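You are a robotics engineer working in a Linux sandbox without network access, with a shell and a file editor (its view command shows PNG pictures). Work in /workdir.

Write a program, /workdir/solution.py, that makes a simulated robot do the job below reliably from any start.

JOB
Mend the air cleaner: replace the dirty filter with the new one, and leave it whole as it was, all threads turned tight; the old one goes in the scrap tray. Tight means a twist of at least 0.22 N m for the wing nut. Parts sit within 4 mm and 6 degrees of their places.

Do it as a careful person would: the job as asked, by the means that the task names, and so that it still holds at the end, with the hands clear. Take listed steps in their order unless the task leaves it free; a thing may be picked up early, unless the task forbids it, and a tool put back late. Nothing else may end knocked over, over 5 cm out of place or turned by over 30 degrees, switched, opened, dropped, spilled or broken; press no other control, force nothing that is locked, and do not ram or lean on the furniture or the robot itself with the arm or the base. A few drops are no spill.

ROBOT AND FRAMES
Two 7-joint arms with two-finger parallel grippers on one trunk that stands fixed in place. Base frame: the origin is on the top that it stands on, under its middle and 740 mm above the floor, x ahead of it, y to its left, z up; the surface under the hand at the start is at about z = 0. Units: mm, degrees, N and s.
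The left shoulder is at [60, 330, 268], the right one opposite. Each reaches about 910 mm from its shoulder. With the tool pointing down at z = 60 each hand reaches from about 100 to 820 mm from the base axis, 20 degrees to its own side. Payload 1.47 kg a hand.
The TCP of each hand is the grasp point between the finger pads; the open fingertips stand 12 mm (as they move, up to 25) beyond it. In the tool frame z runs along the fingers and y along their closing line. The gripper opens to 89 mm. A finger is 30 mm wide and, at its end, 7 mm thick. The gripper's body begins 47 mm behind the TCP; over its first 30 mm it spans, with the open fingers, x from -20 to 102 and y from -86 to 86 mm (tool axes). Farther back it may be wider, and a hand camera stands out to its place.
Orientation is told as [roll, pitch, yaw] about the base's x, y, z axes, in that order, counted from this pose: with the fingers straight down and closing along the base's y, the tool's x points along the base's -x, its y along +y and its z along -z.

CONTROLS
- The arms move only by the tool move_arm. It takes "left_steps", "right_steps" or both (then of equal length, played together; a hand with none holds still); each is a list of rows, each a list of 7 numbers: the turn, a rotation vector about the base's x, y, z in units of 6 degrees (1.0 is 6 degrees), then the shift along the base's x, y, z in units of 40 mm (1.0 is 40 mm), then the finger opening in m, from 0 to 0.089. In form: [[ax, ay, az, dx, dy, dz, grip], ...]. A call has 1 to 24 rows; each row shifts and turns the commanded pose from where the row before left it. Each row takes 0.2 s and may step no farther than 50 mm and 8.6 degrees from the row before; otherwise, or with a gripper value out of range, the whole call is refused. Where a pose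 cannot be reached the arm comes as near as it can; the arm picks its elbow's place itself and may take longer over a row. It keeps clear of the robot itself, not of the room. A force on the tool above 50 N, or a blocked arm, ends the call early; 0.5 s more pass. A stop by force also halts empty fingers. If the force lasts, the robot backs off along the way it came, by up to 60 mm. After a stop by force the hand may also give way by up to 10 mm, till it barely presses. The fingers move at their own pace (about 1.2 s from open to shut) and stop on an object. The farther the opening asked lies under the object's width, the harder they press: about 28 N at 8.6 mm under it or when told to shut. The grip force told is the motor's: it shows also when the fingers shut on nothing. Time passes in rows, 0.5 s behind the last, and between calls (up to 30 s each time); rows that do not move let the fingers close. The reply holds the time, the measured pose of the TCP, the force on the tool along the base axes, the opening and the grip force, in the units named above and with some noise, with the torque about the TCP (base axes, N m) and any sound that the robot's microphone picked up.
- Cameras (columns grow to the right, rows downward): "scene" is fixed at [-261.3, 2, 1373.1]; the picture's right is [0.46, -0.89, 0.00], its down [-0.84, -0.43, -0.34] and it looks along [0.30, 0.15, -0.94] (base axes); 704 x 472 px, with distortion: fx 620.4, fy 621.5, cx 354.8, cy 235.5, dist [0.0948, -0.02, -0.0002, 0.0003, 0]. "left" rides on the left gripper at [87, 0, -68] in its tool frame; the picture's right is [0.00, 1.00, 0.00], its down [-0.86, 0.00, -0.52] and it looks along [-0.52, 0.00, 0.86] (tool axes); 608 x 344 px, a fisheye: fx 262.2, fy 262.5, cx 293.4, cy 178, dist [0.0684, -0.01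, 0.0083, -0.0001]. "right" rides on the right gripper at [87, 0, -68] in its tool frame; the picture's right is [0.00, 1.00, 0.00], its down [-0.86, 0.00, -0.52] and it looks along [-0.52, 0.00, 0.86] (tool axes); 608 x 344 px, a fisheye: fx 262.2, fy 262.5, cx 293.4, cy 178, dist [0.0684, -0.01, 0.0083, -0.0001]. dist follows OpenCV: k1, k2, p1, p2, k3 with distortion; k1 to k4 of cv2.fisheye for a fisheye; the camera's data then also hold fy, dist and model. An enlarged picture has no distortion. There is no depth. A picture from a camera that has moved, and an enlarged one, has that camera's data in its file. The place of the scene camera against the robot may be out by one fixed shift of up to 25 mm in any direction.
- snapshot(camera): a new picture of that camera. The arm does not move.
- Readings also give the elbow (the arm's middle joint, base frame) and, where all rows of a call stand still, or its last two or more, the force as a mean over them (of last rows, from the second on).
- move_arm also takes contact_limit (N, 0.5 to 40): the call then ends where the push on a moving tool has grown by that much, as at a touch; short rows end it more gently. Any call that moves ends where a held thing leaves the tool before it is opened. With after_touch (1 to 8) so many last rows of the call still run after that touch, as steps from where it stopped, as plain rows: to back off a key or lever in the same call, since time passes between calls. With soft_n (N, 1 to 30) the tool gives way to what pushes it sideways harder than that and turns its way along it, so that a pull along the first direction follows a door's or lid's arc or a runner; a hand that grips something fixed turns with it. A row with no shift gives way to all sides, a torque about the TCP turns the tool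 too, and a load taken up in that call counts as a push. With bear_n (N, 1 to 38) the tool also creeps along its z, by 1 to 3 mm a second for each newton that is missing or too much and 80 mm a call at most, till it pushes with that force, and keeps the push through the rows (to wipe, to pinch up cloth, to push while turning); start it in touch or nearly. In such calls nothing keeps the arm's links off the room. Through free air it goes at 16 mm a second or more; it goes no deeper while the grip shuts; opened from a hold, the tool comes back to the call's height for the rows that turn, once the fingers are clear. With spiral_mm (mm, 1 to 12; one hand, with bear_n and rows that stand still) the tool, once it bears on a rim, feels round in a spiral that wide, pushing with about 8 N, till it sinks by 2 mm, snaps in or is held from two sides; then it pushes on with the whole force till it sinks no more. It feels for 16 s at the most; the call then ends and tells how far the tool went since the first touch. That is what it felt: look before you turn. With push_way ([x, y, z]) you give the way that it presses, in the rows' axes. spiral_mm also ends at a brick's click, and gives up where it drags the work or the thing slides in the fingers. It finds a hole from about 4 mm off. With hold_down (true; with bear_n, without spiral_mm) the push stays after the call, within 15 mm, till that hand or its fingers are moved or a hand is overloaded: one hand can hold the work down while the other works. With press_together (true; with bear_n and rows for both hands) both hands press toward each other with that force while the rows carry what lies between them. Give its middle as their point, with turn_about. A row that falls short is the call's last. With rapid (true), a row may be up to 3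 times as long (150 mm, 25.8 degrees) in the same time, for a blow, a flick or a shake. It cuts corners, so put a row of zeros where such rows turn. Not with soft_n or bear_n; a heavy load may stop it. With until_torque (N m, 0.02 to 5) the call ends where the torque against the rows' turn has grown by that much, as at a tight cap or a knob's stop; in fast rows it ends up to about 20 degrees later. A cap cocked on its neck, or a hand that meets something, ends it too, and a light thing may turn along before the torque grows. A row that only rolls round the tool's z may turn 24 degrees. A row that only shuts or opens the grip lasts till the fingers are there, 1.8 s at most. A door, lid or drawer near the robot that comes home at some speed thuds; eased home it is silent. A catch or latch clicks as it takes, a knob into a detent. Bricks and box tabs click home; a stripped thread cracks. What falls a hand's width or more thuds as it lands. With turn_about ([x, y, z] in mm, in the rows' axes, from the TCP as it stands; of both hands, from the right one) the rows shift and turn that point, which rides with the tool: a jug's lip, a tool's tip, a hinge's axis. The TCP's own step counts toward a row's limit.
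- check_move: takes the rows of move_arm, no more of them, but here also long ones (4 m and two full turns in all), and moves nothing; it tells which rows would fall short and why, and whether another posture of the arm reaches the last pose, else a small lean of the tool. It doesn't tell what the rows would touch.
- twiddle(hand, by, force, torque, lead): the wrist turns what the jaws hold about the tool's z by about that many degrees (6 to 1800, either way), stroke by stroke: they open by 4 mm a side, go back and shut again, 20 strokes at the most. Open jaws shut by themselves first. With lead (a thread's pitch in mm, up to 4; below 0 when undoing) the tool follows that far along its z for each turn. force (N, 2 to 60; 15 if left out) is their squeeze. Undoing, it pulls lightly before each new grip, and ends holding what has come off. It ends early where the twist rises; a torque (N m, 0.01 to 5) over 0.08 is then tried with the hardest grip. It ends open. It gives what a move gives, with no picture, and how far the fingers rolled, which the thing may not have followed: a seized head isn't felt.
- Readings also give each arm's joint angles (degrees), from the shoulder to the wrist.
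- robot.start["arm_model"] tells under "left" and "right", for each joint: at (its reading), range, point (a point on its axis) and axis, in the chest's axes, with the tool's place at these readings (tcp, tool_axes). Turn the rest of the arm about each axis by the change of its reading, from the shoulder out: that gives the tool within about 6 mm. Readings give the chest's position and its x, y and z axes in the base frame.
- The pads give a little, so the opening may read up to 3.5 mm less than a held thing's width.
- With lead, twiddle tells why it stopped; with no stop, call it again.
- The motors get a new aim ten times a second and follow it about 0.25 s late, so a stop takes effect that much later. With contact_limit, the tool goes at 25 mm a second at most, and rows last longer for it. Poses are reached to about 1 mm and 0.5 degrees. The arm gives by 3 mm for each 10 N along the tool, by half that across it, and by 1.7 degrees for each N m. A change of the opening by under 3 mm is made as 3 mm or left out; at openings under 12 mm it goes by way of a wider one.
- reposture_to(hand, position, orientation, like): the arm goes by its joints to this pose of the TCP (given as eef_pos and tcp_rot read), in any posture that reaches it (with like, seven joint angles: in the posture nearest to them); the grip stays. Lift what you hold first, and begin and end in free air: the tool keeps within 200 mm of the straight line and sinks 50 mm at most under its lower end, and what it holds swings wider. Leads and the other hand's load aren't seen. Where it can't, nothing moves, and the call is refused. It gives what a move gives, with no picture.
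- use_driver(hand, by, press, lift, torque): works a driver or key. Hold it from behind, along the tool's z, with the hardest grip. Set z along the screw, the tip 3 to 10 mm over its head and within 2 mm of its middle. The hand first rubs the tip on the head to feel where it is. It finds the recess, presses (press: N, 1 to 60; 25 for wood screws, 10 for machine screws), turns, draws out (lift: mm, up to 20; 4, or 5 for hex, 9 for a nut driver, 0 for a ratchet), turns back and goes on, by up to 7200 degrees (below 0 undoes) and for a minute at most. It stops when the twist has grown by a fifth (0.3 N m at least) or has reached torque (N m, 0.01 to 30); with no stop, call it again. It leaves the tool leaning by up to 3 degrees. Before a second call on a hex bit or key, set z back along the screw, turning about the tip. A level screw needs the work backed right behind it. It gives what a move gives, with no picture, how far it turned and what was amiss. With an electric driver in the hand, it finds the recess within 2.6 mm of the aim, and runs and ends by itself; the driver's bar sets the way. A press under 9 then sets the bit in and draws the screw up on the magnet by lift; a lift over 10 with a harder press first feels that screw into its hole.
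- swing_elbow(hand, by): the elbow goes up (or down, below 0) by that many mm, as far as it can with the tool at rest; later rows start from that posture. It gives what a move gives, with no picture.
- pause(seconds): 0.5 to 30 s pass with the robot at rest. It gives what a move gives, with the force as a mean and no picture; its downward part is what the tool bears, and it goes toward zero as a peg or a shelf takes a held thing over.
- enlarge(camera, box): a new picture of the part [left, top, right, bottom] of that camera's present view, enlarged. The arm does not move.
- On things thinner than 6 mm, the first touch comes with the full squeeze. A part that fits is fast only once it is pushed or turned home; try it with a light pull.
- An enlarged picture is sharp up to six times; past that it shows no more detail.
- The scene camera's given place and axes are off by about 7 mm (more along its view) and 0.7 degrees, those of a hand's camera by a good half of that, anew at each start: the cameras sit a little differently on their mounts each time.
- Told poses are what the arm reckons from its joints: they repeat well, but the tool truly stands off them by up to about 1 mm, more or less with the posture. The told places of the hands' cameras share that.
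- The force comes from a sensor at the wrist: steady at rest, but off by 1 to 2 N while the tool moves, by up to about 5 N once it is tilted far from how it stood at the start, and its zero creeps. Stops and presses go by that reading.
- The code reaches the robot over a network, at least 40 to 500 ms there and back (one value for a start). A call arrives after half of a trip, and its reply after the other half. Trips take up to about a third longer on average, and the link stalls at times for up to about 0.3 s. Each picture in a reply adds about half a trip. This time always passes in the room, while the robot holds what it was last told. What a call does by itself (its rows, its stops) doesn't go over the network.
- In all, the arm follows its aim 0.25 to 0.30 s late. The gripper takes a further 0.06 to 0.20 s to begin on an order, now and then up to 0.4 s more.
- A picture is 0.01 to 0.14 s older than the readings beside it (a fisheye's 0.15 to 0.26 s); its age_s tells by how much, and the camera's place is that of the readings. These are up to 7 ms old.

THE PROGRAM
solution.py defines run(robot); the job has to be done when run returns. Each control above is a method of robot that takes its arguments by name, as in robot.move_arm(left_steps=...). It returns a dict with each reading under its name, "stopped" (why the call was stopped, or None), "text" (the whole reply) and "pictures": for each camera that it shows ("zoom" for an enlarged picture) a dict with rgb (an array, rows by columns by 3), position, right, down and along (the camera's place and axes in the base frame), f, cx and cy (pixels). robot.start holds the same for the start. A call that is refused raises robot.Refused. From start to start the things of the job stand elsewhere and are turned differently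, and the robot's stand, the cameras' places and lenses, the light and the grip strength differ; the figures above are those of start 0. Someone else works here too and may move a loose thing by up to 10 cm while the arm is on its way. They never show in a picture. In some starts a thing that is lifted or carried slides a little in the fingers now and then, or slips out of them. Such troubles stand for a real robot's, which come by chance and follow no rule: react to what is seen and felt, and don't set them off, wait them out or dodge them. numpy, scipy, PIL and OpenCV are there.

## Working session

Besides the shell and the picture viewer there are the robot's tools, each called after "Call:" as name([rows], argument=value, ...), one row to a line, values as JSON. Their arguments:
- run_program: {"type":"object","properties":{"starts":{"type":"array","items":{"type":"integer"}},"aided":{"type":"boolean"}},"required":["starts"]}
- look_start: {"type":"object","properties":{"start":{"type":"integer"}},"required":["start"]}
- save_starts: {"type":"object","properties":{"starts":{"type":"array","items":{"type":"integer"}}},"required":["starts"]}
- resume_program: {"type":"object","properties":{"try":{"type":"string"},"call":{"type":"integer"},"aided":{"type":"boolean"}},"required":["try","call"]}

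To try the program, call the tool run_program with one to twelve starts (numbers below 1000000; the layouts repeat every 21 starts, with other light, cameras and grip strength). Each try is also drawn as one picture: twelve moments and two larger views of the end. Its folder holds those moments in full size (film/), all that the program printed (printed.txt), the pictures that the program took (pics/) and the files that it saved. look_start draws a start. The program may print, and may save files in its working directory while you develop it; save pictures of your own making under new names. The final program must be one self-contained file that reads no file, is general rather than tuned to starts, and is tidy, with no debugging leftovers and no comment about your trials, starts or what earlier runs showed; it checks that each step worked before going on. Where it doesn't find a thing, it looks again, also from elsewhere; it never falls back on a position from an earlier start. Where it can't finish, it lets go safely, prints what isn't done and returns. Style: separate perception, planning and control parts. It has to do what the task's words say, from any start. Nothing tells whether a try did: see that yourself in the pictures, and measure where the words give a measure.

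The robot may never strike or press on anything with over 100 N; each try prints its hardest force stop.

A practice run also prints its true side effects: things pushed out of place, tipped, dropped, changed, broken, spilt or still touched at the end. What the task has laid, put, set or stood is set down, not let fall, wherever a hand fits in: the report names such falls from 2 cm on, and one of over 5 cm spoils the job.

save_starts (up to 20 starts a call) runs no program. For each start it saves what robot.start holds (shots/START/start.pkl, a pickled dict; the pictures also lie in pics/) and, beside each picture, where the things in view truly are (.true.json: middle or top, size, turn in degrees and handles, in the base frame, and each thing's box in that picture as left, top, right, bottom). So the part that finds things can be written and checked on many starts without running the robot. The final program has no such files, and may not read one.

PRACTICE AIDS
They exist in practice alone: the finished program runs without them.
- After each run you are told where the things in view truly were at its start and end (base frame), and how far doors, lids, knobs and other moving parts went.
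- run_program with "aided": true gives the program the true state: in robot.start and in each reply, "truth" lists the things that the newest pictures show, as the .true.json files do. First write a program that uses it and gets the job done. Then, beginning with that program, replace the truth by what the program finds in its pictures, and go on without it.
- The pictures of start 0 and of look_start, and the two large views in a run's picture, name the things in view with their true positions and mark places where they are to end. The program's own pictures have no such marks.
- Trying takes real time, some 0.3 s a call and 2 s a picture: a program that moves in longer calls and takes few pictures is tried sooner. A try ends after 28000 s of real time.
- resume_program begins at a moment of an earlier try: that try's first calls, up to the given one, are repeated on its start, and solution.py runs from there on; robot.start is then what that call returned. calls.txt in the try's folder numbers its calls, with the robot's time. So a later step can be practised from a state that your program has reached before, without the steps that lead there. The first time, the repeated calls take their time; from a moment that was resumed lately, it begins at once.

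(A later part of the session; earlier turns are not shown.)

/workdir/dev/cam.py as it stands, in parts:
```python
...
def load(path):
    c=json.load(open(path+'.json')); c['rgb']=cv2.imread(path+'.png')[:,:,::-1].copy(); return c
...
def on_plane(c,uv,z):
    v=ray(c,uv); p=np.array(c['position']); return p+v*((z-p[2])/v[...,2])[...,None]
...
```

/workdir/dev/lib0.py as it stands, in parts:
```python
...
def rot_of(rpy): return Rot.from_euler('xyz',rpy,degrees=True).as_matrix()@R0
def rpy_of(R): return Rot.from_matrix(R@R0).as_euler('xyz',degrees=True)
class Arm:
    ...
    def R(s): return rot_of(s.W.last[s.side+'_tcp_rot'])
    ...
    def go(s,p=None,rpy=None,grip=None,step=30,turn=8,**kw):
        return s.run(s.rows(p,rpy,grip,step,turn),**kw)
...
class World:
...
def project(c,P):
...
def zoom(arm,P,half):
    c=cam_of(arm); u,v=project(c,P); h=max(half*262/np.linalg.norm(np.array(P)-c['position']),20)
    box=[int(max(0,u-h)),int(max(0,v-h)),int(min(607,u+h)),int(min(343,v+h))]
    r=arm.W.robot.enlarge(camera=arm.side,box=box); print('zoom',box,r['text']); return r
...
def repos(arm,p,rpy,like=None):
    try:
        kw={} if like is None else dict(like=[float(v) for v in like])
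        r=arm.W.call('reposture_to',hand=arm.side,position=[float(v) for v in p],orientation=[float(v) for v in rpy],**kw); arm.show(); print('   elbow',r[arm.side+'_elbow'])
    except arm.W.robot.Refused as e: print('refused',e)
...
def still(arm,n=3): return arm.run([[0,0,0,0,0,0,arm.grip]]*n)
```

```bash
mkdir -p /workdir/src; cd /workdir; cat > src/a_geometry.py <<'E'
"""Change the filter of an air cleaner with a two-armed robot.

The right hand undoes the wing nut, lays nut, washer and lid on the table and puts the
dirty filter in the scrap tray.  The left hand seats the new filter.  The right hand then
rebuilds the cleaner and tightens the nut.  Every part is found with the hand cameras just
before it is taken, watched while it is carried and measured again once it is let go.

Units are mm, degrees, N and N m; places are in the robot's base frame.
"""
import cv2
import numpy as np
from scipy.optimize import least_squares
from scipy.spatial.transform import Rotation

# ======================================================================================
# Geometry
# ======================================================================================

UP = np.array([0.0, 0.0, 1.0])
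FINGERS_DOWN = np.diag([-1.0, 1.0, -1.0])


def turn(vector):
    """Rotation matrix of a rotation vector in degrees."""
    return Rotation.from_rotvec(np.asarray(vector, float), degrees=True).as_matrix()


def turn_vector(matrix):
    return Rotation.from_matrix(matrix).as_rotvec(degrees=True)


def turn_between(a, b):
    """The shortest rotation that takes unit vector a to unit vector b."""
    axis = np.cross(a, b)
    sine = np.linalg.norm(axis)
    return turn(axis / max(sine, 1e-9) * np.degrees(np.arctan2(sine, a @ b)))


def wrap(angle, period=360.0):
    return (angle + period / 2) % period - period / 2


def heading(vector):
    return np.degrees(np.arctan2(vector[1], vector[0]))


def toward(angle):
    return np.array([np.cos(np.radians(angle)), np.sin(np.radians(angle)), 0.0])


def apart(a, b):
    """Distance between two places as seen from above."""
    return float(np.hypot(a[0] - b[0], a[1] - b[1]))


class Pose:
    """A rigid placement: position p and rotation matrix r."""

    def __init__(self, p, r=np.eye(3)):
        self.p, self.r = np.array(p, float), np.array(r, float)

    def __matmul__(self, other):
        return Pose(self.apply(other.p), self.r @ other.r)

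    def apply(self, points):
        return np.asarray(points, float) @ self.r.T + self.p

    def local(self, points):
        return (np.asarray(points, float) - self.p) @ self.r

    def inverse(self):
        return Pose(-self.p @ self.r, self.r.T)

    def nudged(self, step):
        """Shifted by step[:3] and turned about its own origin by step[3:]."""
        return Pose(self.p + step[:3], turn(step[3:]) @ self.r)

    def raised(self, height):
        return Pose(self.p + height * UP, self.r)

    def at_height(self, z):
        return self.raised(z - self.p[2])

    @property
    def axis(self):
        return self.r[:, 2]

    @property
    def tilt(self):
        return float(np.degrees(np.arccos(np.clip(self.r[2, 2], -1, 1))))


def upright(place, yaw=0.0):
    return Pose(place, turn(yaw * UP))


def tool_down(place, yaw):
    return Pose(place, turn(yaw * UP) @ FINGERS_DOWN)


E
cat > dev/hough.py <<'E'
import sys; sys.path.insert(0,'/workdir/dev')
import numpy as np, cv2, glob, cam
from scipy.spatial.transform import Rotation as Rot
def pic(run,n): return cam.load(glob.glob(f'/workdir/runs/{run}_*/pics/{n:03d}_*.png')[0][:-4])
def corr(c,m):
    A=np.array([c['right'],c['down'],c['along']],float); u,_,vt=np.linalg.svd(A); A=u@vt
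    d=dict(c); d['position']=np.array(c['position'])+m[:3]@A
    A=Rot.from_rotvec(m[3:],degrees=True).as_matrix()@A; d['right'],d['down'],d['along']=A; return d
def circ(r,z,c=(157,170),n=120):
    a=np.arange(n)*2*np.pi/n; return np.c_[c[0]+r*np.cos(a),c[1]+r*np.sin(a),np.full(n,z)]
def show(items,name='v',cols=3,w=608):
    ims=[]
    for c,pts in items:
        im=np.ascontiguousarray(c['rgb'][:,:,::-1]); im=np.clip(im*1.4,0,255).astype(np.uint8)
        for u,v in cam.project(c,pts):
            if abs(u)<2000 and abs(v)<2000: cv2.circle(im,(int(round(u*8)),int(round(v*8))),6,(0,255,0),-1,cv2.LINE_AA,3)
        ims.append(np.pad(im,((0,608-im.shape[0]),(0,608-im.shape[1]),(0,0))))
    while len(ims)%cols: ims.append(np.zeros_like(ims[0]))
    im=np.vstack([np.hstack(ims[i:i+cols]) for i in range(0,len(ims),cols)])
    cv2.imwrite(f'/workdir/dev/{name}.png',cv2.resize(im,None,fx=w/608,fy=w/608,interpolation=cv2.INTER_AREA))
if __name__=='__main__':
    P=np.vstack([circ(3,106,n=20),circ(7,106,n=30),circ(13,95,n=50),circ(22,86,n=80),circ(99.5,62)])
    show([(pic(r,n),P) for r,n in [('003',9),('004',11),('004',14),('007',7),('007',10),('007',20)]],w=500)
E
python dev/hough.py
```

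```text
(no output)
```

View /workdir/dev/v.png

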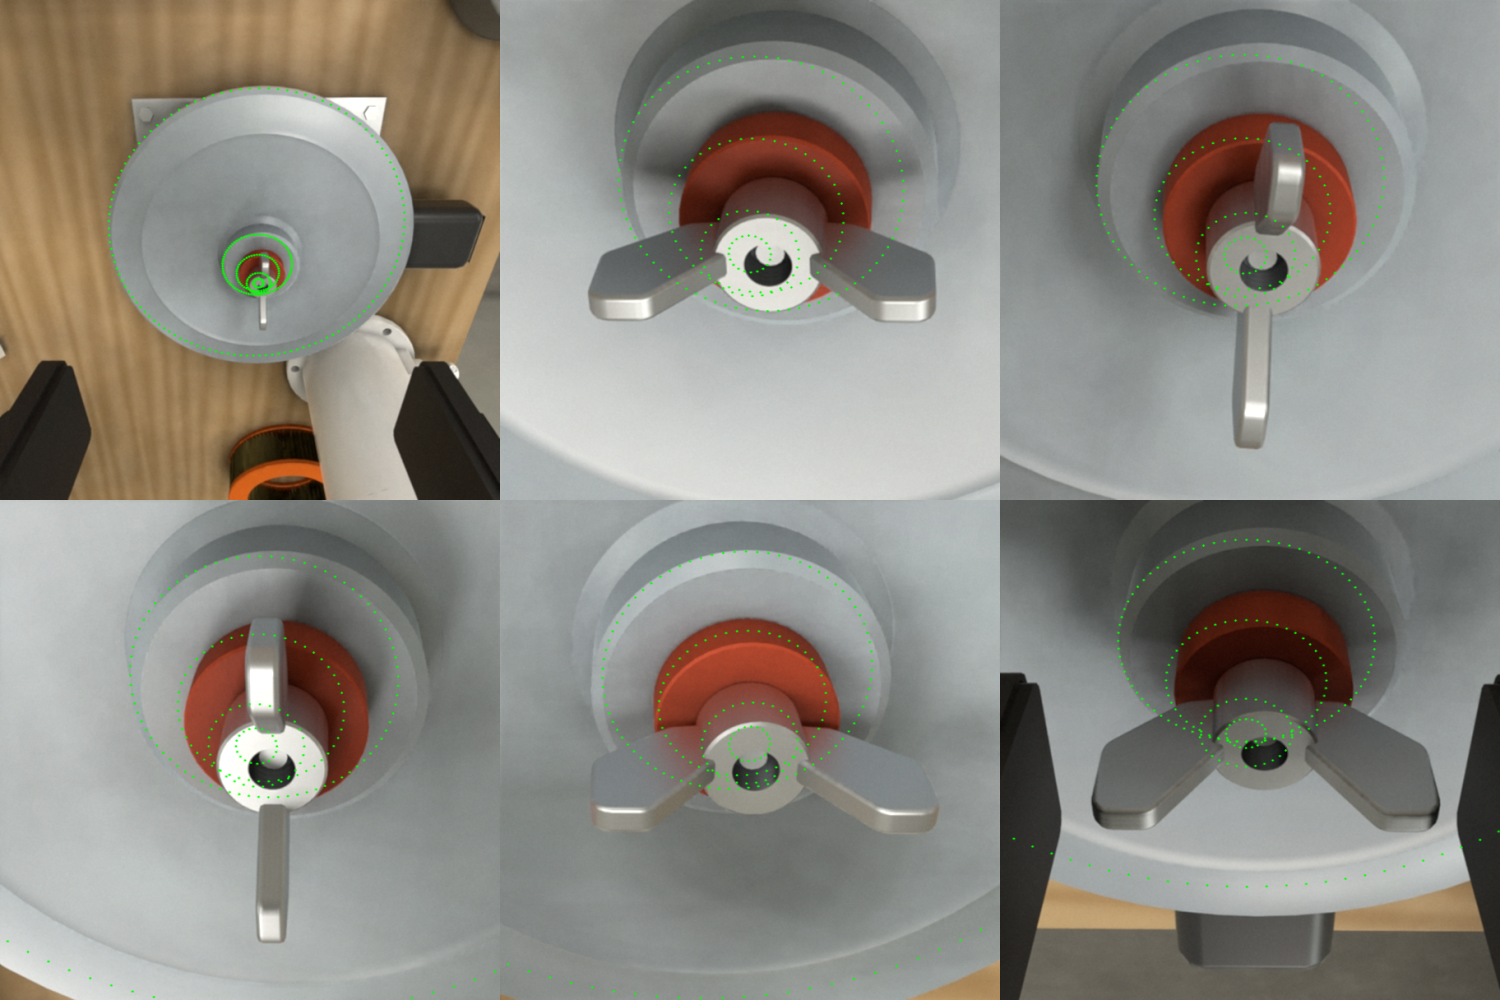

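```bash
cd /workdir; cat > dev/ba.py <<'E'
import sys; sys.path.insert(0,'/workdir/dev')
from hough import *
from scipy.optimize import least_squares
def match(img,uv,n,sig):
    reach=int(2.5*sig+3); s=np.arange(-reach,reach+1.); t=n[:,::-1]*[1,-1]
    prof=0
    for k in (-2,0,2):
        g=(uv[:,None]+s[None,:,None]*n[:,None]+k*t[:,None]).astype(np.float32)
        prof=prof+cv2.remap(img,g[...,0],g[...,1],cv2.INTER_LINEAR,borderMode=cv2.BORDER_REPLICATE)/3
    G=np.linalg.norm(prof[:,2:]-prof[:,:-2],axis=-1)/2
    a,b,c=G[:,:-2],G[:,1:-1],G[:,2:]; pk=(b>a)&(b>=c)
    d=s[2:-2]+0.5*(a-c)/np.minimum(a-2*b+c,-1e-6)*pk
    w=pk*b**2/(b**2+2.5**2)*np.exp(-d*d/2/sig**2)
    W=w.sum(1); return (w*d).sum(1)/(W+1e-9), W/(W+.25)
def prep(c): return cv2.GaussianBlur(c['rgb'].astype(np.float32),(0,0),1.0)
def BA(items,circles,fixed,mount,verbose=True,shift_sd=.4,sigs=(5,4,3,3,2,2,1.5,1.5,1.2,1.2),free_mount=True):
    # items: (pic, centre xyz, [(circle name, a0,a1)]) ; angle 0 = toward camera
    names=list(circles); x=np.r_[mount,np.ravel([circles[k] for k in names]),np.zeros(3*len(items))]; x0=x.copy(); nc=2*len(names)
    sd=np.r_[[10,10,10,1,1,1] if free_mount else [1e-3]*6,[1e-3 if (k,j) in fixed else 20 for k in names for j in 'rz'],[shift_sd]*3*len(items)]
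    imgs=[prep(it[0]) for it in items]
    def pts(x,i,da=0):
        c,C,use=items[i]; out=[]; a0=np.arctan2(c['position'][1]-C[1],c['position'][0]-C[0])
        for k,lo,hi in use:
            r,z=x[6+2*names.index(k):][:2]; a=a0+np.radians(np.arange(lo,hi,5.))+da
            out.append(np.c_[r*np.cos(a),r*np.sin(a),np.full(len(a),z)])
        return np.vstack(out)+C+x[6+nc+3*i:][:3]
    def uv(x,i,da=0): return cam.project(corr(items[i][0],x[:6]),pts(x,i,da))
    for sig in sigs:
        T=[]
        for i in range(len(items)):
            u=uv(x,i); t=uv(x,i,1e-3)-u; n=t[:,::-1]*[1,-1]; n/=np.linalg.norm(n,axis=1)[:,None]
            d,w=match(imgs[i],u,n,sig); h,wd=imgs[i].shape[:2]; w*=(u[:,0]>4)&(u[:,0]<wd-4)&(u[:,1]>4)&(u[:,1]<h-4)
            T.append((u+d[:,None]*n,n,np.sqrt(w)))
        def f(x): return np.concatenate([((uv(x,i)-T[i][0])*T[i][1]).sum(1)*T[i][2] for i in range(len(items))]+[(x-x0)/sd])
        r=least_squares(f,x,max_nfev=4); x=r.x
    if verbose:
        print('mount',x[:6].round(2),'rms',np.sqrt(np.mean(r.fun**2)).round(2),'w',[round(float(np.mean(t[2]**2)),2) for t in T])
        for j,k in enumerate(names): print(k,x[6+2*j:8+2*j].round(2))
        print(x[6+nc:].reshape(-1,3).round(2).tolist())
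    return x,[(corr(items[i][0],x[:6]),pts(x,i)) for i in range(len(items))]
if __name__=='__main__':
    L=[('004',11,767-500,265),('004',14,1263-1000,270),('007',7,271,769-500),('007',10,756-500,770-500),('007',20,1264-1000,754-500),('003',9,264,287)]
    P=[pic(r,n) for r,n,_,_ in L]; U=np.array([l[2:] for l in L])*608/500
    r=least_squares(lambda x: np.r_[np.ravel([cam.project(corr(c,x[:6]),[157,170,x[6]])-u for c,u in zip(P,U)]),x[:3]/3,x[3:6]*3],[0]*6+[107]); print(r.x.round(2),r.fun.round(1))
    C=np.array([157,170,0.]); A=[('hole',90,270),('hub',0,360),('wt',-80,80),('wb',-60,60),('bt',-100,100),('bc',-70,70)]
    items=[(p,C,A) for p in P[:5]]+[(pic('004',17),C,A),(pic('004',19),C,A),(pic('007',12),C,A),(pic('007',22),C,A),(P[5],C,[('wt',-80,80),('bt',-100,100),('rim',100,260)])]
    z=r.x[6]
    x,o=BA(items,dict(hole=(3,z),hub=(6.8,z),wt=(12.7,95),wb=(13,86),bt=(22,86),bc=(24,84),rim=(99.5,62)),{('wt','z')},r.x[:6],sigs=(10,10,8,8,6,6,5,4,3,3,2,2,1.5,1.5))
    show(o[:5]+o[-1:],w=500)
E
time python dev/ba.py
```

```text
[ -1.71  -7.11  -2.82   1.42   0.2    0.13 105.98] [ 1.4  4.  -2.8 -1.4  1.4  1.5  6.7 -3.5 -6.3 -0.3 -2.4 -2.3 -0.6 -2.4
 -0.9  4.2  0.6  0.4]
mount [ 4.64 -6.13 10.82  0.34  2.17 -3.31] rms 0.97 w [0.62, 0.61, 0.6, 0.6, 0.61, 0.62, 0.63, 0.55, 0.63, 0.73]
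hole [ 3.33 99.21]
hub [ 7.59 99.08]
wt [14.91 95.  ]
wb [ 7.8  68.94]
bt [22.57 77.78]
bc [22.52 77.65]
rim [95.83 66.16]
[[-0.61, -0.03, -2.89], [1.59, -4.14, 7.95], [1.82, -2.0, -1.33], [-1.67, -1.41, 6.77], [-0.98, -1.15, -1.06], [-0.31, -0.03, -3.41], [-0.82, -0.12, -2.98], [-0.79, -0.49, -1.93], [-0.95, -1.55, -0.95], [2.4, -0.55, -0.15]]
real	0m5.184s
user	0m8.714s
sys	0m0.142s
```

View /workdir/dev/v.png

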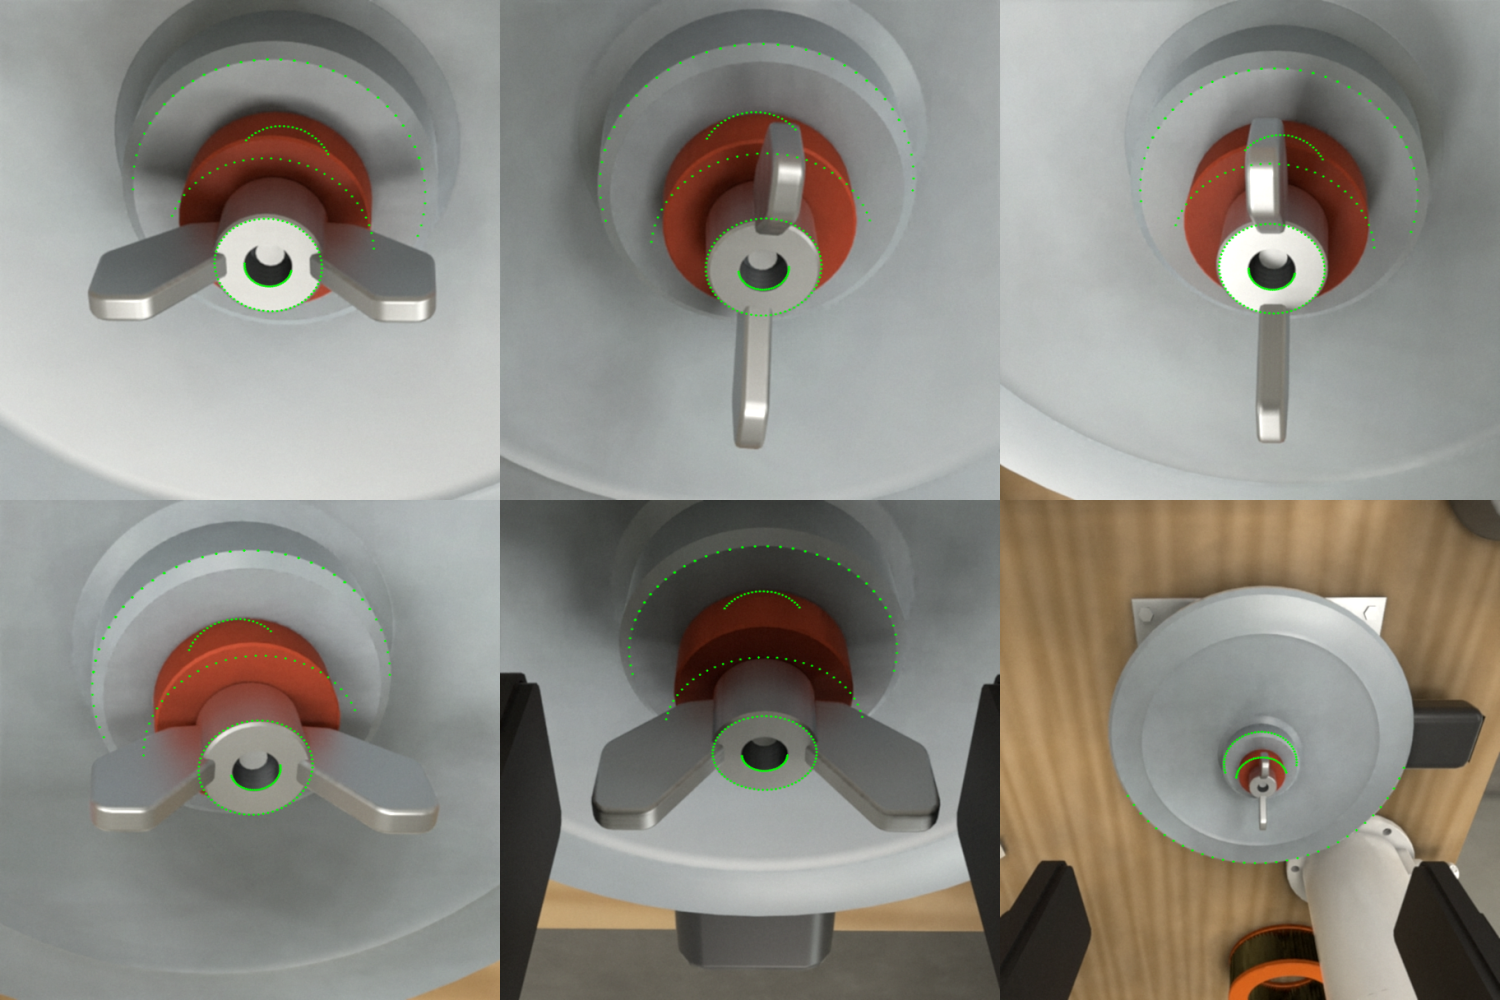

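```bash
cd /workdir; cat > dev/ba2.py <<'E'
from ba import *
def rz(items,rs,zs,lo,hi,name='v',scale=4):
    acc=np.zeros((len(zs),len(rs)))
    for c,C in items:
        img=prep(c); gx=cv2.Sobel(img,-1,1,0)/8; gy=cv2.Sobel(img,-1,0,1)/8
        a0=np.arctan2(c['position'][1]-C[1],c['position'][0]-C[0]); a=a0+np.radians(np.arange(lo,hi,4.))
        for iz,z in enumerate(zs):
            f=lambda a: cam.project(c,np.stack([C[0]+rs[:,None]*np.cos(a),C[1]+rs[:,None]*np.sin(a),np.full((len(rs),len(a)),z+C[2])],-1))
            u=f(a); t=f(a+1e-3)-u; n=t[...,::-1]*[1,-1]; n/=np.linalg.norm(n,axis=-1,keepdims=True); u=u.astype(np.float32)
            g=np.linalg.norm(cv2.remap(gx,u[...,0],u[...,1],1)*n[...,:1]+cv2.remap(gy,u[...,0],u[...,1],1)*n[...,1:],axis=-1)
            acc[iz]+=(g/(g+3)).mean(1)
    acc/=len(items)
    from scipy.ndimage import maximum_filter
    pk=np.argwhere(acc==maximum_filter(acc,7)); pk=sorted(pk.tolist(),key=lambda p:-acc[p[0],p[1]])[:16]
    print([(round(float(rs[j]),2),round(float(zs[i]),2),round(float(acc[i,j]),2)) for i,j in pk])
    im=cv2.resize((255*(acc-acc.min())/(acc.max()-acc.min()))[::-1].astype(np.uint8),None,fx=scale,fy=scale,interpolation=cv2.INTER_LINEAR); cv2.imwrite(f'/workdir/dev/{name}.png',im)
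if __name__=='__main__':
    L=[('004',11,767-500,265),('004',14,1263-1000,270),('007',7,271,769-500),('007',10,756-500,770-500),('007',20,1264-1000,754-500),('003',9,264,287)]
    P=[pic(r,n) for r,n,_,_ in L]; U=np.array([l[2:] for l in L])*608/500
    r=least_squares(lambda x: np.r_[np.ravel([cam.project(corr(c,x[:6]),[157,170,107])-u for c,u in zip(P,U)])/3,x[:3]/4,x[3:6]/.3],[0]*6); print(r.x.round(2),r.fun.round(1))
    C=np.array([157,170,0.]); A=[('hole',90,270),('hub',90,270)]
    PP=P[:5]+[pic('004',17),pic('004',19),pic('007',12),pic('007',14),pic('007',22)]
    items=[(p,C,A) for p in PP]
    x,o=BA(items,dict(hole=(3,107),hub=(7,107)),{('hole','z'),('hub','z')},r.x[:6],free_mount=False,sigs=(8,8,6,6,5,4,3,3,2,2,1.5,1.5))
    S=x[10:].reshape(-1,3)
    rz([(o[i][0],C+S[i]) for i in range(len(PP))],np.arange(1,32,.2),np.arange(62,112,.2),-110,110)
E
cd dev; time python ba2.py
```

```text
[-1.81 -4.45 -2.27  0.73  0.15  0.09] [-0.1  2.2 -0.8  0.7  0.2 -0.6  2.8 -2.  -1.9 -0.5 -0.8 -0.3 -0.5 -1.1
 -0.6  2.4  0.5  0.3]
mount [-1.81 -4.45 -2.27  0.73  0.15  0.09] rms 0.47 w [0.74, 0.74, 0.75, 0.74, 0.73, 0.76, 0.74, 0.72, 0.73, 0.72]
hole [  3.48 107.  ]
hub [  7.87 107.  ]
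[[0.52, -0.1, -0.74], [-0.31, -0.29, 0.03], [0.02, -0.21, 0.17], [0.75, -1.1, 0.55], [0.07, -0.77, 0.39], [0.94, -0.32, -1.04], [0.3, 0.36, -0.54], [-0.01, -0.4, 0.05], [0.06, -0.31, 0.36], [-0.2, -1.16, 0.65]]
[(3.6, 107.0, 0.79), (7.8, 105.6, 0.66), (14.6, 94.2, 0.61), (14.6, 85.0, 0.59), (8.0, 94.8, 0.56), (2.0, 105.0, 0.54), (25.0, 83.4, 0.42), (1.0, 106.4, 0.4), (8.4, 101.2, 0.39), (8.2, 99.6, 0.39), (1.2, 94.0, 0.39), (23.0, 85.8, 0.37), (2.8, 96.8, 0.36), (3.8, 98.6, 0.36), (6.6, 100.0, 0.35), (6.6, 98.4, 0.34)]
real	0m4.962s
user	0m6.568s
sys	0m0.088s
```

```bash
cd /workdir/dev; python - <<'E'
from ba2 import *
np.set_printoptions(precision=1,suppress=True)
for r,n,pts,z in [('004',11,[(588-500,300),(937-500,300)],117),('004',11,[(679-500,215),(872-500,205)],95),('007',20,[(1092-1000,805-500),(1439-1000,805-500)],117),('007',20,[(1175-1000,690-500),(1353-1000,690-500)],95)]:
    c=pic(r,n); print({k:v for k,v in c.items() if k!='rgb'}); P=cam.on_plane(c,np.array(pts)*608/500,z); print(P,np.linalg.norm(P[0]-P[1]))
for r,n,pts,z in [('010',189,[(537-400,610-400),(679-400,610-400)],9),('010',138,[(490-400,235),(732-400,235)],22),('010',138,[(574-400,205),(646-400,205)],11),('010',173,[(920-800,210),(1107-800,210)],95)]:
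    c=pic(r,n); print({k:v for k,v in c.items() if k!='rgb'}); P=cam.on_plane(c,np.array(pts)*608/400,z); print(P,np.linalg.norm(P[0]-P[1]))
E
cat e2.py; cut -c1-150 ../runs/004_start0/printed.txt
```

```text
{'position': [255.6, 149.4, 279.8], 'right': [0.0022, -1.0, -0.0015], 'down': [-0.8583, -0.0027, 0.5132], 'along': [-0.5132, 0.0002, -0.8583], 'f': 1703.2, 'cx': 478.6, 'cy': 347.9, 'age_s': 0.253}
[[155.9 191.1 117. ]
 [156.1 143.5 117. ]] 47.55959402568673
{'position': [255.6, 149.4, 279.8], 'right': [0.0022, -1.0, -0.0015], 'down': [-0.8583, -0.0027, 0.5132], 'along': [-0.5132, 0.0002, -0.8583], 'f': 1703.2, 'cx': 478.6, 'cy': 347.9, 'age_s': 0.253}
[[157.4 181.5  95. ]
 [159.1 152.7  95. ]] 28.865937851003668
{'position': [243.6, 169.6, 192.4], 'right': [0.0009, -1.0, -0.0019], 'down': [-0.8553, -0.0017, 0.518], 'along': [-0.518, 0.0011, -0.8553], 'f': 960.1, 'cx': 301.2, 'cy': 46.7, 'age_s': 0.229}
[[154.1 191.5 117. ]
 [154.3 142.8 117. ]] 48.69724430628202
{'position': [243.6, 169.6, 192.4], 'right': [0.0009, -1.0, -0.0019], 'down': [-0.8553, -0.0017, 0.518], 'along': [-0.518, 0.0011, -0.8553], 'f': 960.1, 'cx': 301.2, 'cy': 46.7, 'age_s': 0.229}
[[155.7 181.6  95. ]
 [155.7 152.5  95. ]] 29.04834708346905
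{'position': [421.3, -310.1, 133.8], 'right': [0.3452, -0.9385, -0.0045], 'down': [-0.8016, -0.2974, 0.5187], 'along': [-0.4881, -0.1754, -0.855], 'f': 1137.9, 'cx': 296.3, 'cy': 250.1, 'age_s': 0.234}
[[ 335.9 -328.4    9. ]
 [ 345.9 -355.4    9. ]] 28.74050604156853
{'position': [340.3, -183.9, 137.4], 'right': [1.0, -0.001, -0.0047], 'down': [0.0015, -0.8566, 0.516], 'along': [-0.0046, -0.516, -0.8566], 'f': 1111.3, 'cx': 303.3, 'cy': 230.7, 'age_s': 0.232}
[[ 318.  -272.7   22. ]
 [ 365.8 -272.6   22. ]] 47.86719069125998
{'position': [340.3, -183.9, 137.4], 'right': [1.0, -0.001, -0.0047], 'down': [0.0015, -0.8566, 0.516], 'along': [-0.0046, -0.516, -0.8566], 'f': 1111.3, 'cx': 303.3, 'cy': 230.7, 'age_s': 0.232}
[[ 334.2 -273.2   11. ]
 [ 349.4 -273.1   11. ]] 15.196014871458983
{'position': [237.3, 198.9, 206.8], 'right': [0.3432, -0.9393, 0.0043], 'down': [-0.8062, -0.2922, 0.5144], 'along': [-0.482, -0.1799, -0.8575], 'f': 1393.7, 'cx': 306.4, 'cy': 147.3, 'age_s': 0.235}
[[151.2 180.3  95. ]
 [160.9 153.3  95. ]] 28.72068144052061
def run(robot):
    W=World(robot); R=W.R; L=W.L
    L.go([437,625,330],[0,0,0])
    r=W.call('reposture_to',hand='left',position=[437,625,330],orientation=[0,0,38],like=[-130,0,92,100,0,80,142]); L.show(); print(r['text'][:300])
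    R.go([280,0,330],[0,0,0])
    R.go([200,100,250],[0,0,-90])
    roll(R,-90,step=20)
    R.go([157,170,200],[0,0,-180])
    r=robot.snapshot(camera='right'); truth(r)
    R.go([157,170,140],[0,0,-180])
    zoom(R,[157,170,107],35)
    print(robot.check_move(right_steps=[[0,0,0,0,0,-40/40,0.06]]+[[0,0,-15/6,0,0,0,0.06]]*6+[[0,0,24/6,0,0,0,0.06]]*14)['text'])
    roll(R,-85); zoom(R,[157,170,107],35)
    roll(R,175); zoom(R,[157,170,107],35)
    roll(R,90); zoom(R,[157,170,107],35)
    r=robot.snapshot(camera='scene')
    roll(R,-180)
    print(W.last['text'])
left t 2.3 pos [437.3, 625.1, 329.8] rot [-0.1, 0.1, -0.1] F [0.3, 0.1, 0.0] T [0.0, 0.03, -0.01] gap 88.7 0.0 q [-54.4, 0.0, 16.4, 100.2, 0.0, 79.9, 
left t 4.9 pos [436.6, 625.5, 329.5] rot [-0.2, -0.1, 37.9] F [0.2, 0.0, 0.3] T [0.02, 0.02, -0.01] gap 88.7 0.1 q [-145.1, -47.3, 73.1, 97.2, 45.4, 9
clock: 4.9
left_eef_pos: [436.6, 625.5, 329.5]
left_tcp_rot: [-0.2, -0.1, 37.9]
left_contact_force: [0.2, 0.0, 0.3]
left_wrist_torque: [0.02, 0.02, -0.01]
left_finger_gap: 88.7
left_gripper_force: 0.1
left_joint angles: [-145.1, -47.3, 73.1, 97.2, 45.4, 97.4, 145.9]
left_elbow: [257.1, 254.1, 477.9]
right t 6.6 pos [280.1, -0.5, 329.3] rot [0.1, -0.1, 0.0] F [-0.1, -0.1, -0.2] T [0.02, -0.02, -0.01] gap 88.7 0.1 q [49.9, -16.2, 5.5, 117.0, 1.5, 79
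right t 9.7 pos [199.7, 101.1, 251.2] rot [-0.1, -0.1, -90.2] F [-0.2, 0.0, 0.1] T [0.01, -0.03, -0.01] gap 88.7 0.1 q [47.4, -4.2, 23.9, 117.3, 1.9, 
right t 11.4 pos [199.8, 100.9, 250.4] rot [-0.1, -0.1, 179.8] F [-0.1, 0.0, 0.1] T [0.01, -0.02, -0.01] gap 88.7 0.1 q [43.3, -4.5, 27.8, 117.7, 2.4,
right t 12.7 pos [169.1, 149.6, 214.7] rot [0.0, 0.2, -179.8] F [-0.2, 0.1, 0.1] T [0.0, -0.03, 0.0] gap 88.7 0.0 q [46.8, 5.7, 31.5, 113.3, -3.7, 61.
    {'name': 'new filter', 'centre': [114.0, 497.0, 25.0], 'size': [138.0, 138.0, 50.0], 'yaw': -4.0, 'tilt': 0, 'foot_top_z': [0.0, 50.0]}
    {'name': 'air cleaner lid', 'centre': [157.0, 170.0, 71.0], 'size': [199.0, 199.0, 31.0], 'yaw': -90.0, 'tilt': 0, 'foot_top_z': [55.0, 86.0]}
    {'name': 'sealing washer', 'centre': [157.0, 170.0, 91.0], 'size': [26.0, 26.0, 9.0], 'yaw': -90.0, 'tilt': 0, 'foot_top_z': [86.0, 95.0]}
    {'name': 'wing nut', 'centre': [157.0, 170.0, 107.0], 'size': [46.0, 14.0, 24.0], 'yaw': -90.0, 'tilt': 0, 'foot_top_z': [95.0, 119.0]}
    {'name': 'cleaner scrap', 'top': [217.0, -110.0, 4.0], 'size': [204.0, 204.0], 'yaw': -90.0}
    {'name': 'scrap tray', 'centre': [217.0, -110.0, 20.0], 'size': [210.0, 210.0, 40.0], 'yaw': -90.0, 'tilt': 0, 'foot_top_z': [0.0, 40.0]}
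    {'name': 'air cleaner leaflet', 'centre': [510.0, 110.0, 133.0], 'size': [420.0, 193.0, 265.0], 'yaw': -88.0, 'tilt': 0, 'foot_top_z': [0.0, 265.0
right t 13.8 pos [169.3, 150.2, 212.5] rot [-0.1, 0.2, -179.8] F [-0.2, 0.0, 0.1] T [0.02, -0.03, 0.0] gap 88.7 0.2 q [46.8, 5.9, 31.5, 113.6, -3.8, 6
zoom [222, 126, 313, 217] 6.50 times; it has an f, cx and cy of its own
every row is in reach
right t 17.2 pos [169.8, 150.2, 212.6] rot [-0.2, 0.4, 94.9] F [-0.3, 0.5, 0.0] T [-0.04, -0.06, 0.01] gap 88.7 0.1 q [9.1, 16.9, 74.1, 112.5, -18.4, 
zoom [263, 137, 352, 226] 6.69 times; it has an f, cx and cy of its own
right t 18.9 pos [168.2, 150.1, 212.5] rot [0.1, 0.3, 174.3] F [-0.4, 0.1, -0.1] T [0.0, -0.05, -0.02] gap 88.7 0.0 q [3.5, 28.6, 84.9, 111.8, -31.2, 
zoom [223, 127, 314, 218] 6.50 times; it has an f, cx and cy of its own
right t 20.0 pos [169.1, 149.7, 211.9] rot [0.1, 0.4, -168.0] F [0.1, -0.1, -0.2] T [0.02, 0.01, 0.0] gap 88.7 0.2 q [2.8, 34.3, 88.2, 111.5, -36.9, 7
zoom [217, 121, 309, 213] 6.40 times; it has an f, cx and cy of its own
right t 25.9 pos [169.2, 149.8, 212.2] rot [0.1, 0.1, 46.3] F [-0.2, 0.1, -0.1] T [-0.01, -0.04, -0.01] gap 88.7 0.1 q [150.3, 49.7, -95.4, 109.7, 50.
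clock: 25.9
left_eef_pos: [436.5, 625.3, 330.0]
left_tcp_rot: [-0.2, -0.2, 37.8]
left_contact_force: [0.0, 0.0, 0.1]
left_wrist_torque: [0.01, 0.0, 0.0]
left_finger_gap: 88.7
left_gripper_force: 0.1
left_joint angles: [-145.0, -47.2, 72.9, 97.2, 45.4, 97.3, 145.9]
left_elbow: [256.0, 253.9, 478.2]
right_eef_pos: [169.2, 149.8, 212.2]
right_tcp_rot: [0.1, 0.1, 46.3]
right_contact_force: [-0.2, 0.1, -0.1]
right_wrist_torque: [-0.01, -0.04, -0.01]
right_finger_gap: 88.7
right_gripper_force: 0.1
right_joint angles: [150.3, 49.7, -95.4, 109.7, 50.3, 81.6, 175.4]
right_elbow: [-105.0, -175.0, 461.0]
right hand out of reach, approached as far as the arm can: row 7 (row 7: the arm would meet the robot's body; short by 0.0 mm and 9.0 degrees)
right joints allow a turn about the tool's z of: [0.0, -120.0]
chest position: [-0.1, 0.0, 267.8]
chest axes: [[1.0, 0.0, 0.0], [0.0, 1.0, 0.0], [0.0, 0.0, 1.0]]
```

```bash
cd /workdir; cat > dev/e16.py <<'E'
def run(robot):
    W=World(robot); R=W.R; L=W.L
    repos(L,[-130,600,520],[0,0,100],[-128,-20,0,105,0,90,150])
    R.go([330,0,400],[0,0,0]); robot.snapshot(camera='right')
    R.go([330,-150,400],[0,0,-90]); robot.snapshot(camera='right')
    R.go([330,0,400],[0,0,-180]); robot.snapshot(camera='right')
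    R.go([200,100,280],[0,0,-180]); 
    def view(p,yaw,rv=(0,0,0),big=False):
        R.go(p,rpy_of(Rot.from_rotvec(rv,degrees=True).as_matrix()@rot_of([0,0,yaw]))); still(R,1)
        zoom(R,[157,170,100],36)
        if big: zoom(R,[157,170,65],120)
    view([157,170,280],-180,big=True)
    view([157,170,200],-180,big=True)
    view([157,170,150],-180,big=True)
    view([120,170,165],-180,(0,-25,0))
    view([190,170,150],-180,(0,20,0),big=True)
    view([157,140,150],-180,(25,0,0),big=True)
    view([190,100,200],-180,big=True)
    view([157,170,200],-90,big=True)
    view([157,170,150],-90)
    view([157,170,150],-45)
    view([157,170,150],0,big=True)
    view([200,170,220],0,big=True)
    view([170,140,150],0,(25,0,0))
    view([180,170,150],0,(0,20,0))
    view([200,100,220],-90)
    view([157,120,140],-90,(-30,0,0),big=True)
E
cat dev/lib0.py dev/e16.py > solution.py
```

```text
(no output)
```

Call:
run_program(starts=[0], aided=true)

```text
start 0: the program ran to its end; ended at 62 s after 66 calls; force stops 0; side effects: none; picture: runs/018_start0/film.png
truly, at the start (base frame, mm): new filter middle [114.0, 497.0, 25.0], turned -4.0 degrees; air cleaner lid middle [157.0, 170.0, 71.0], turned -90.0 degrees; sealing washer middle [157.0, 170.0, 91.0], turned -90.0 degrees; wing nut middle [157.0, 170.0, 107.0], turned -90.0 degrees; cleaner scrap top [217.0, -110.0, 4.0], turned -90.0 degrees; air cleaner leaflet middle [510.0, 110.0, 133.0], turned -88.0 degrees; scrap tray middle [217.0, -110.0, 20.0], turned -90.0 degrees
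truly, at the end (base frame, mm): new filter middle [114.0, 497.0, 25.0], turned -4.0 degrees; air cleaner lid middle [157.0, 170.0, 71.0], turned -90.0 degrees; sealing washer middle [157.0, 170.0, 91.0], turned -90.0 degrees; wing nut middle [157.0, 170.0, 107.0], turned -90.0 degrees; cleaner scrap top [217.0, -110.0, 4.0], turned -90.0 degrees; scrap tray middle [217.0, -110.0, 20.0], turned -90.0 degrees; air cleaner leaflet middle [510.0, 110.0, 133.0], turned -88.0 degrees
1.0, 64.3, -73.0]   
right t 45.6 pos [156.7, 169.4, 150.3] rot [-0.1, 0.2, 0.2] F [-0.2, 0.1, 0.0] T [-0.01, -0.02, 0.0] gap 88.7 0.0 q [13.3, 37.6, 76.7, 112.5, -41.0, 64.3, -72.9]   
zoom [230, 138, 358, 266] 4.53 times; it has an f, cx and cy of its own
zoom [116, 0, 472, 343] 1.27 times; it has an f, cx and cy of its own
right t 47.5 pos [199.5, 170.0, 219.8] rot [0.0, 0.2, 0.3] F [-0.6, 0.0, -0.1] T [0.0, -0.08, -0.01] gap 88.7 0.0 q [8.1, 34.9, 81.5, 104.3, -35.9, 73.4, -80.8]   
right t 48.4 pos [199.9, 169.8, 219.6] rot [-0.1, 0.2, 0.2] F [-0.4, 0.3, -0.1] T [-0.04, -0.06, -0.01] gap 88.7 0.0 q [8.2, 34.9, 81.3, 104.2, -36.0, 73.5, -80.8]   
zoom [245, 46, 343, 144] 5.59 times; it has an f, cx and cy of its own
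zoom [155, 0, 432, 224] 1.75 times; it has an f, cx and cy of its own
right t 50.5 pos [170.0, 139.7, 150.0] rot [25.3, -0.4, -0.4] F [-0.4, 0.2, -1.2] T [0.07, -0.06, -0.03] gap 88.7 0.1 q [-19.9, 30.6, 92.5, 140.2, -55.7, 25.7, -65.4]   
right t 51.4 pos [170.1, 140.0, 150.3] rot [25.3, -0.3, -0.4] F [-0.4, 0.2, -1.3] T [0.07, -0.06, -0.03] gap 88.7 0.1 q [-19.9, 30.7, 92.4, 140.1, -55.6, 25.8, -65.5]   
zoom [238, 109, 367, 238] 4.54 times; it has an f, cx and cy of its own
right t 53.3 pos [179.5, 170.3, 148.7] rot [-0.4, 20.5, 0.2] F [0.1, -0.2, -0.6] T [0.04, 0.04, -0.02] gap 88.7 0.1 q [7.7, 50.3, 77.7, 105.5, -31.0, 68.3, -85.7]   
right t 54.2 pos [179.9, 170.4, 149.1] rot [-0.3, 20.3, 0.2] F [0.4, -0.2, -0.3] T [0.03, 0.07, -0.02] gap 88.7 0.1 q [7.7, 50.1, 77.8, 105.6, -31.1, 68.1, -85.6]   
zoom [229, 127, 357, 255] 4.56 times; it has an f, cx and cy of its own
right t 57.5 pos [201.0, 99.4, 219.9] rot [0.3, 0.0, -90.3] F [0.1, 0.1, -0.1] T [-0.02, 0.01, -0.01] gap 88.7 0.1 q [-29.0, 12.4, 104.9, 121.3, -13.8, 62.6, -7.1]   
right t 58.4 pos [200.6, 99.5, 220.0] rot [0.3, 0.0, -90.0] F [-0.2, 0.2, 0.0] T [-0.02, -0.03, -0.01] gap 88.7 0.0 q [-28.8, 12.3, 104.8, 121.2, -13.7, 62.6, -7.3]   
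zoom [181, 9, 278, 107] 4.70 times; it has an f, cx and cy of its own
right t 60.1 pos [159.3, 118.1, 144.6] rot [-0.1, -28.5, -90.0] F [-0.7, 0.0, 1.0] T [0.08, -0.1, 0.05] gap 88.7 0.0 q [-55.5, -40.0, 122.2, 94.7, 21.6, 90.7, -29.7]   
right t 61.0 pos [159.6, 118.0, 145.1] rot [-0.1, -28.3, -90.0] F [-0.6, -0.1, 0.9] T [0.08, -0.09, 0.04] gap 88.7 0.0 q [-55.4, -39.8, 122.1, 94.8, 21.6, 90.6, -29.6]   
zoom [174, 0, 395, 206] 2.27 times; it has an f, cx and cy of its own
zoom [11, 0, 563, 316] 0.54 times; it has an f, cx and cy of its own
```

```bash
cd /workdir; python dev/m.py 018 c=6 w=300
```

```text
/workdir/runs/018_start0 29
```

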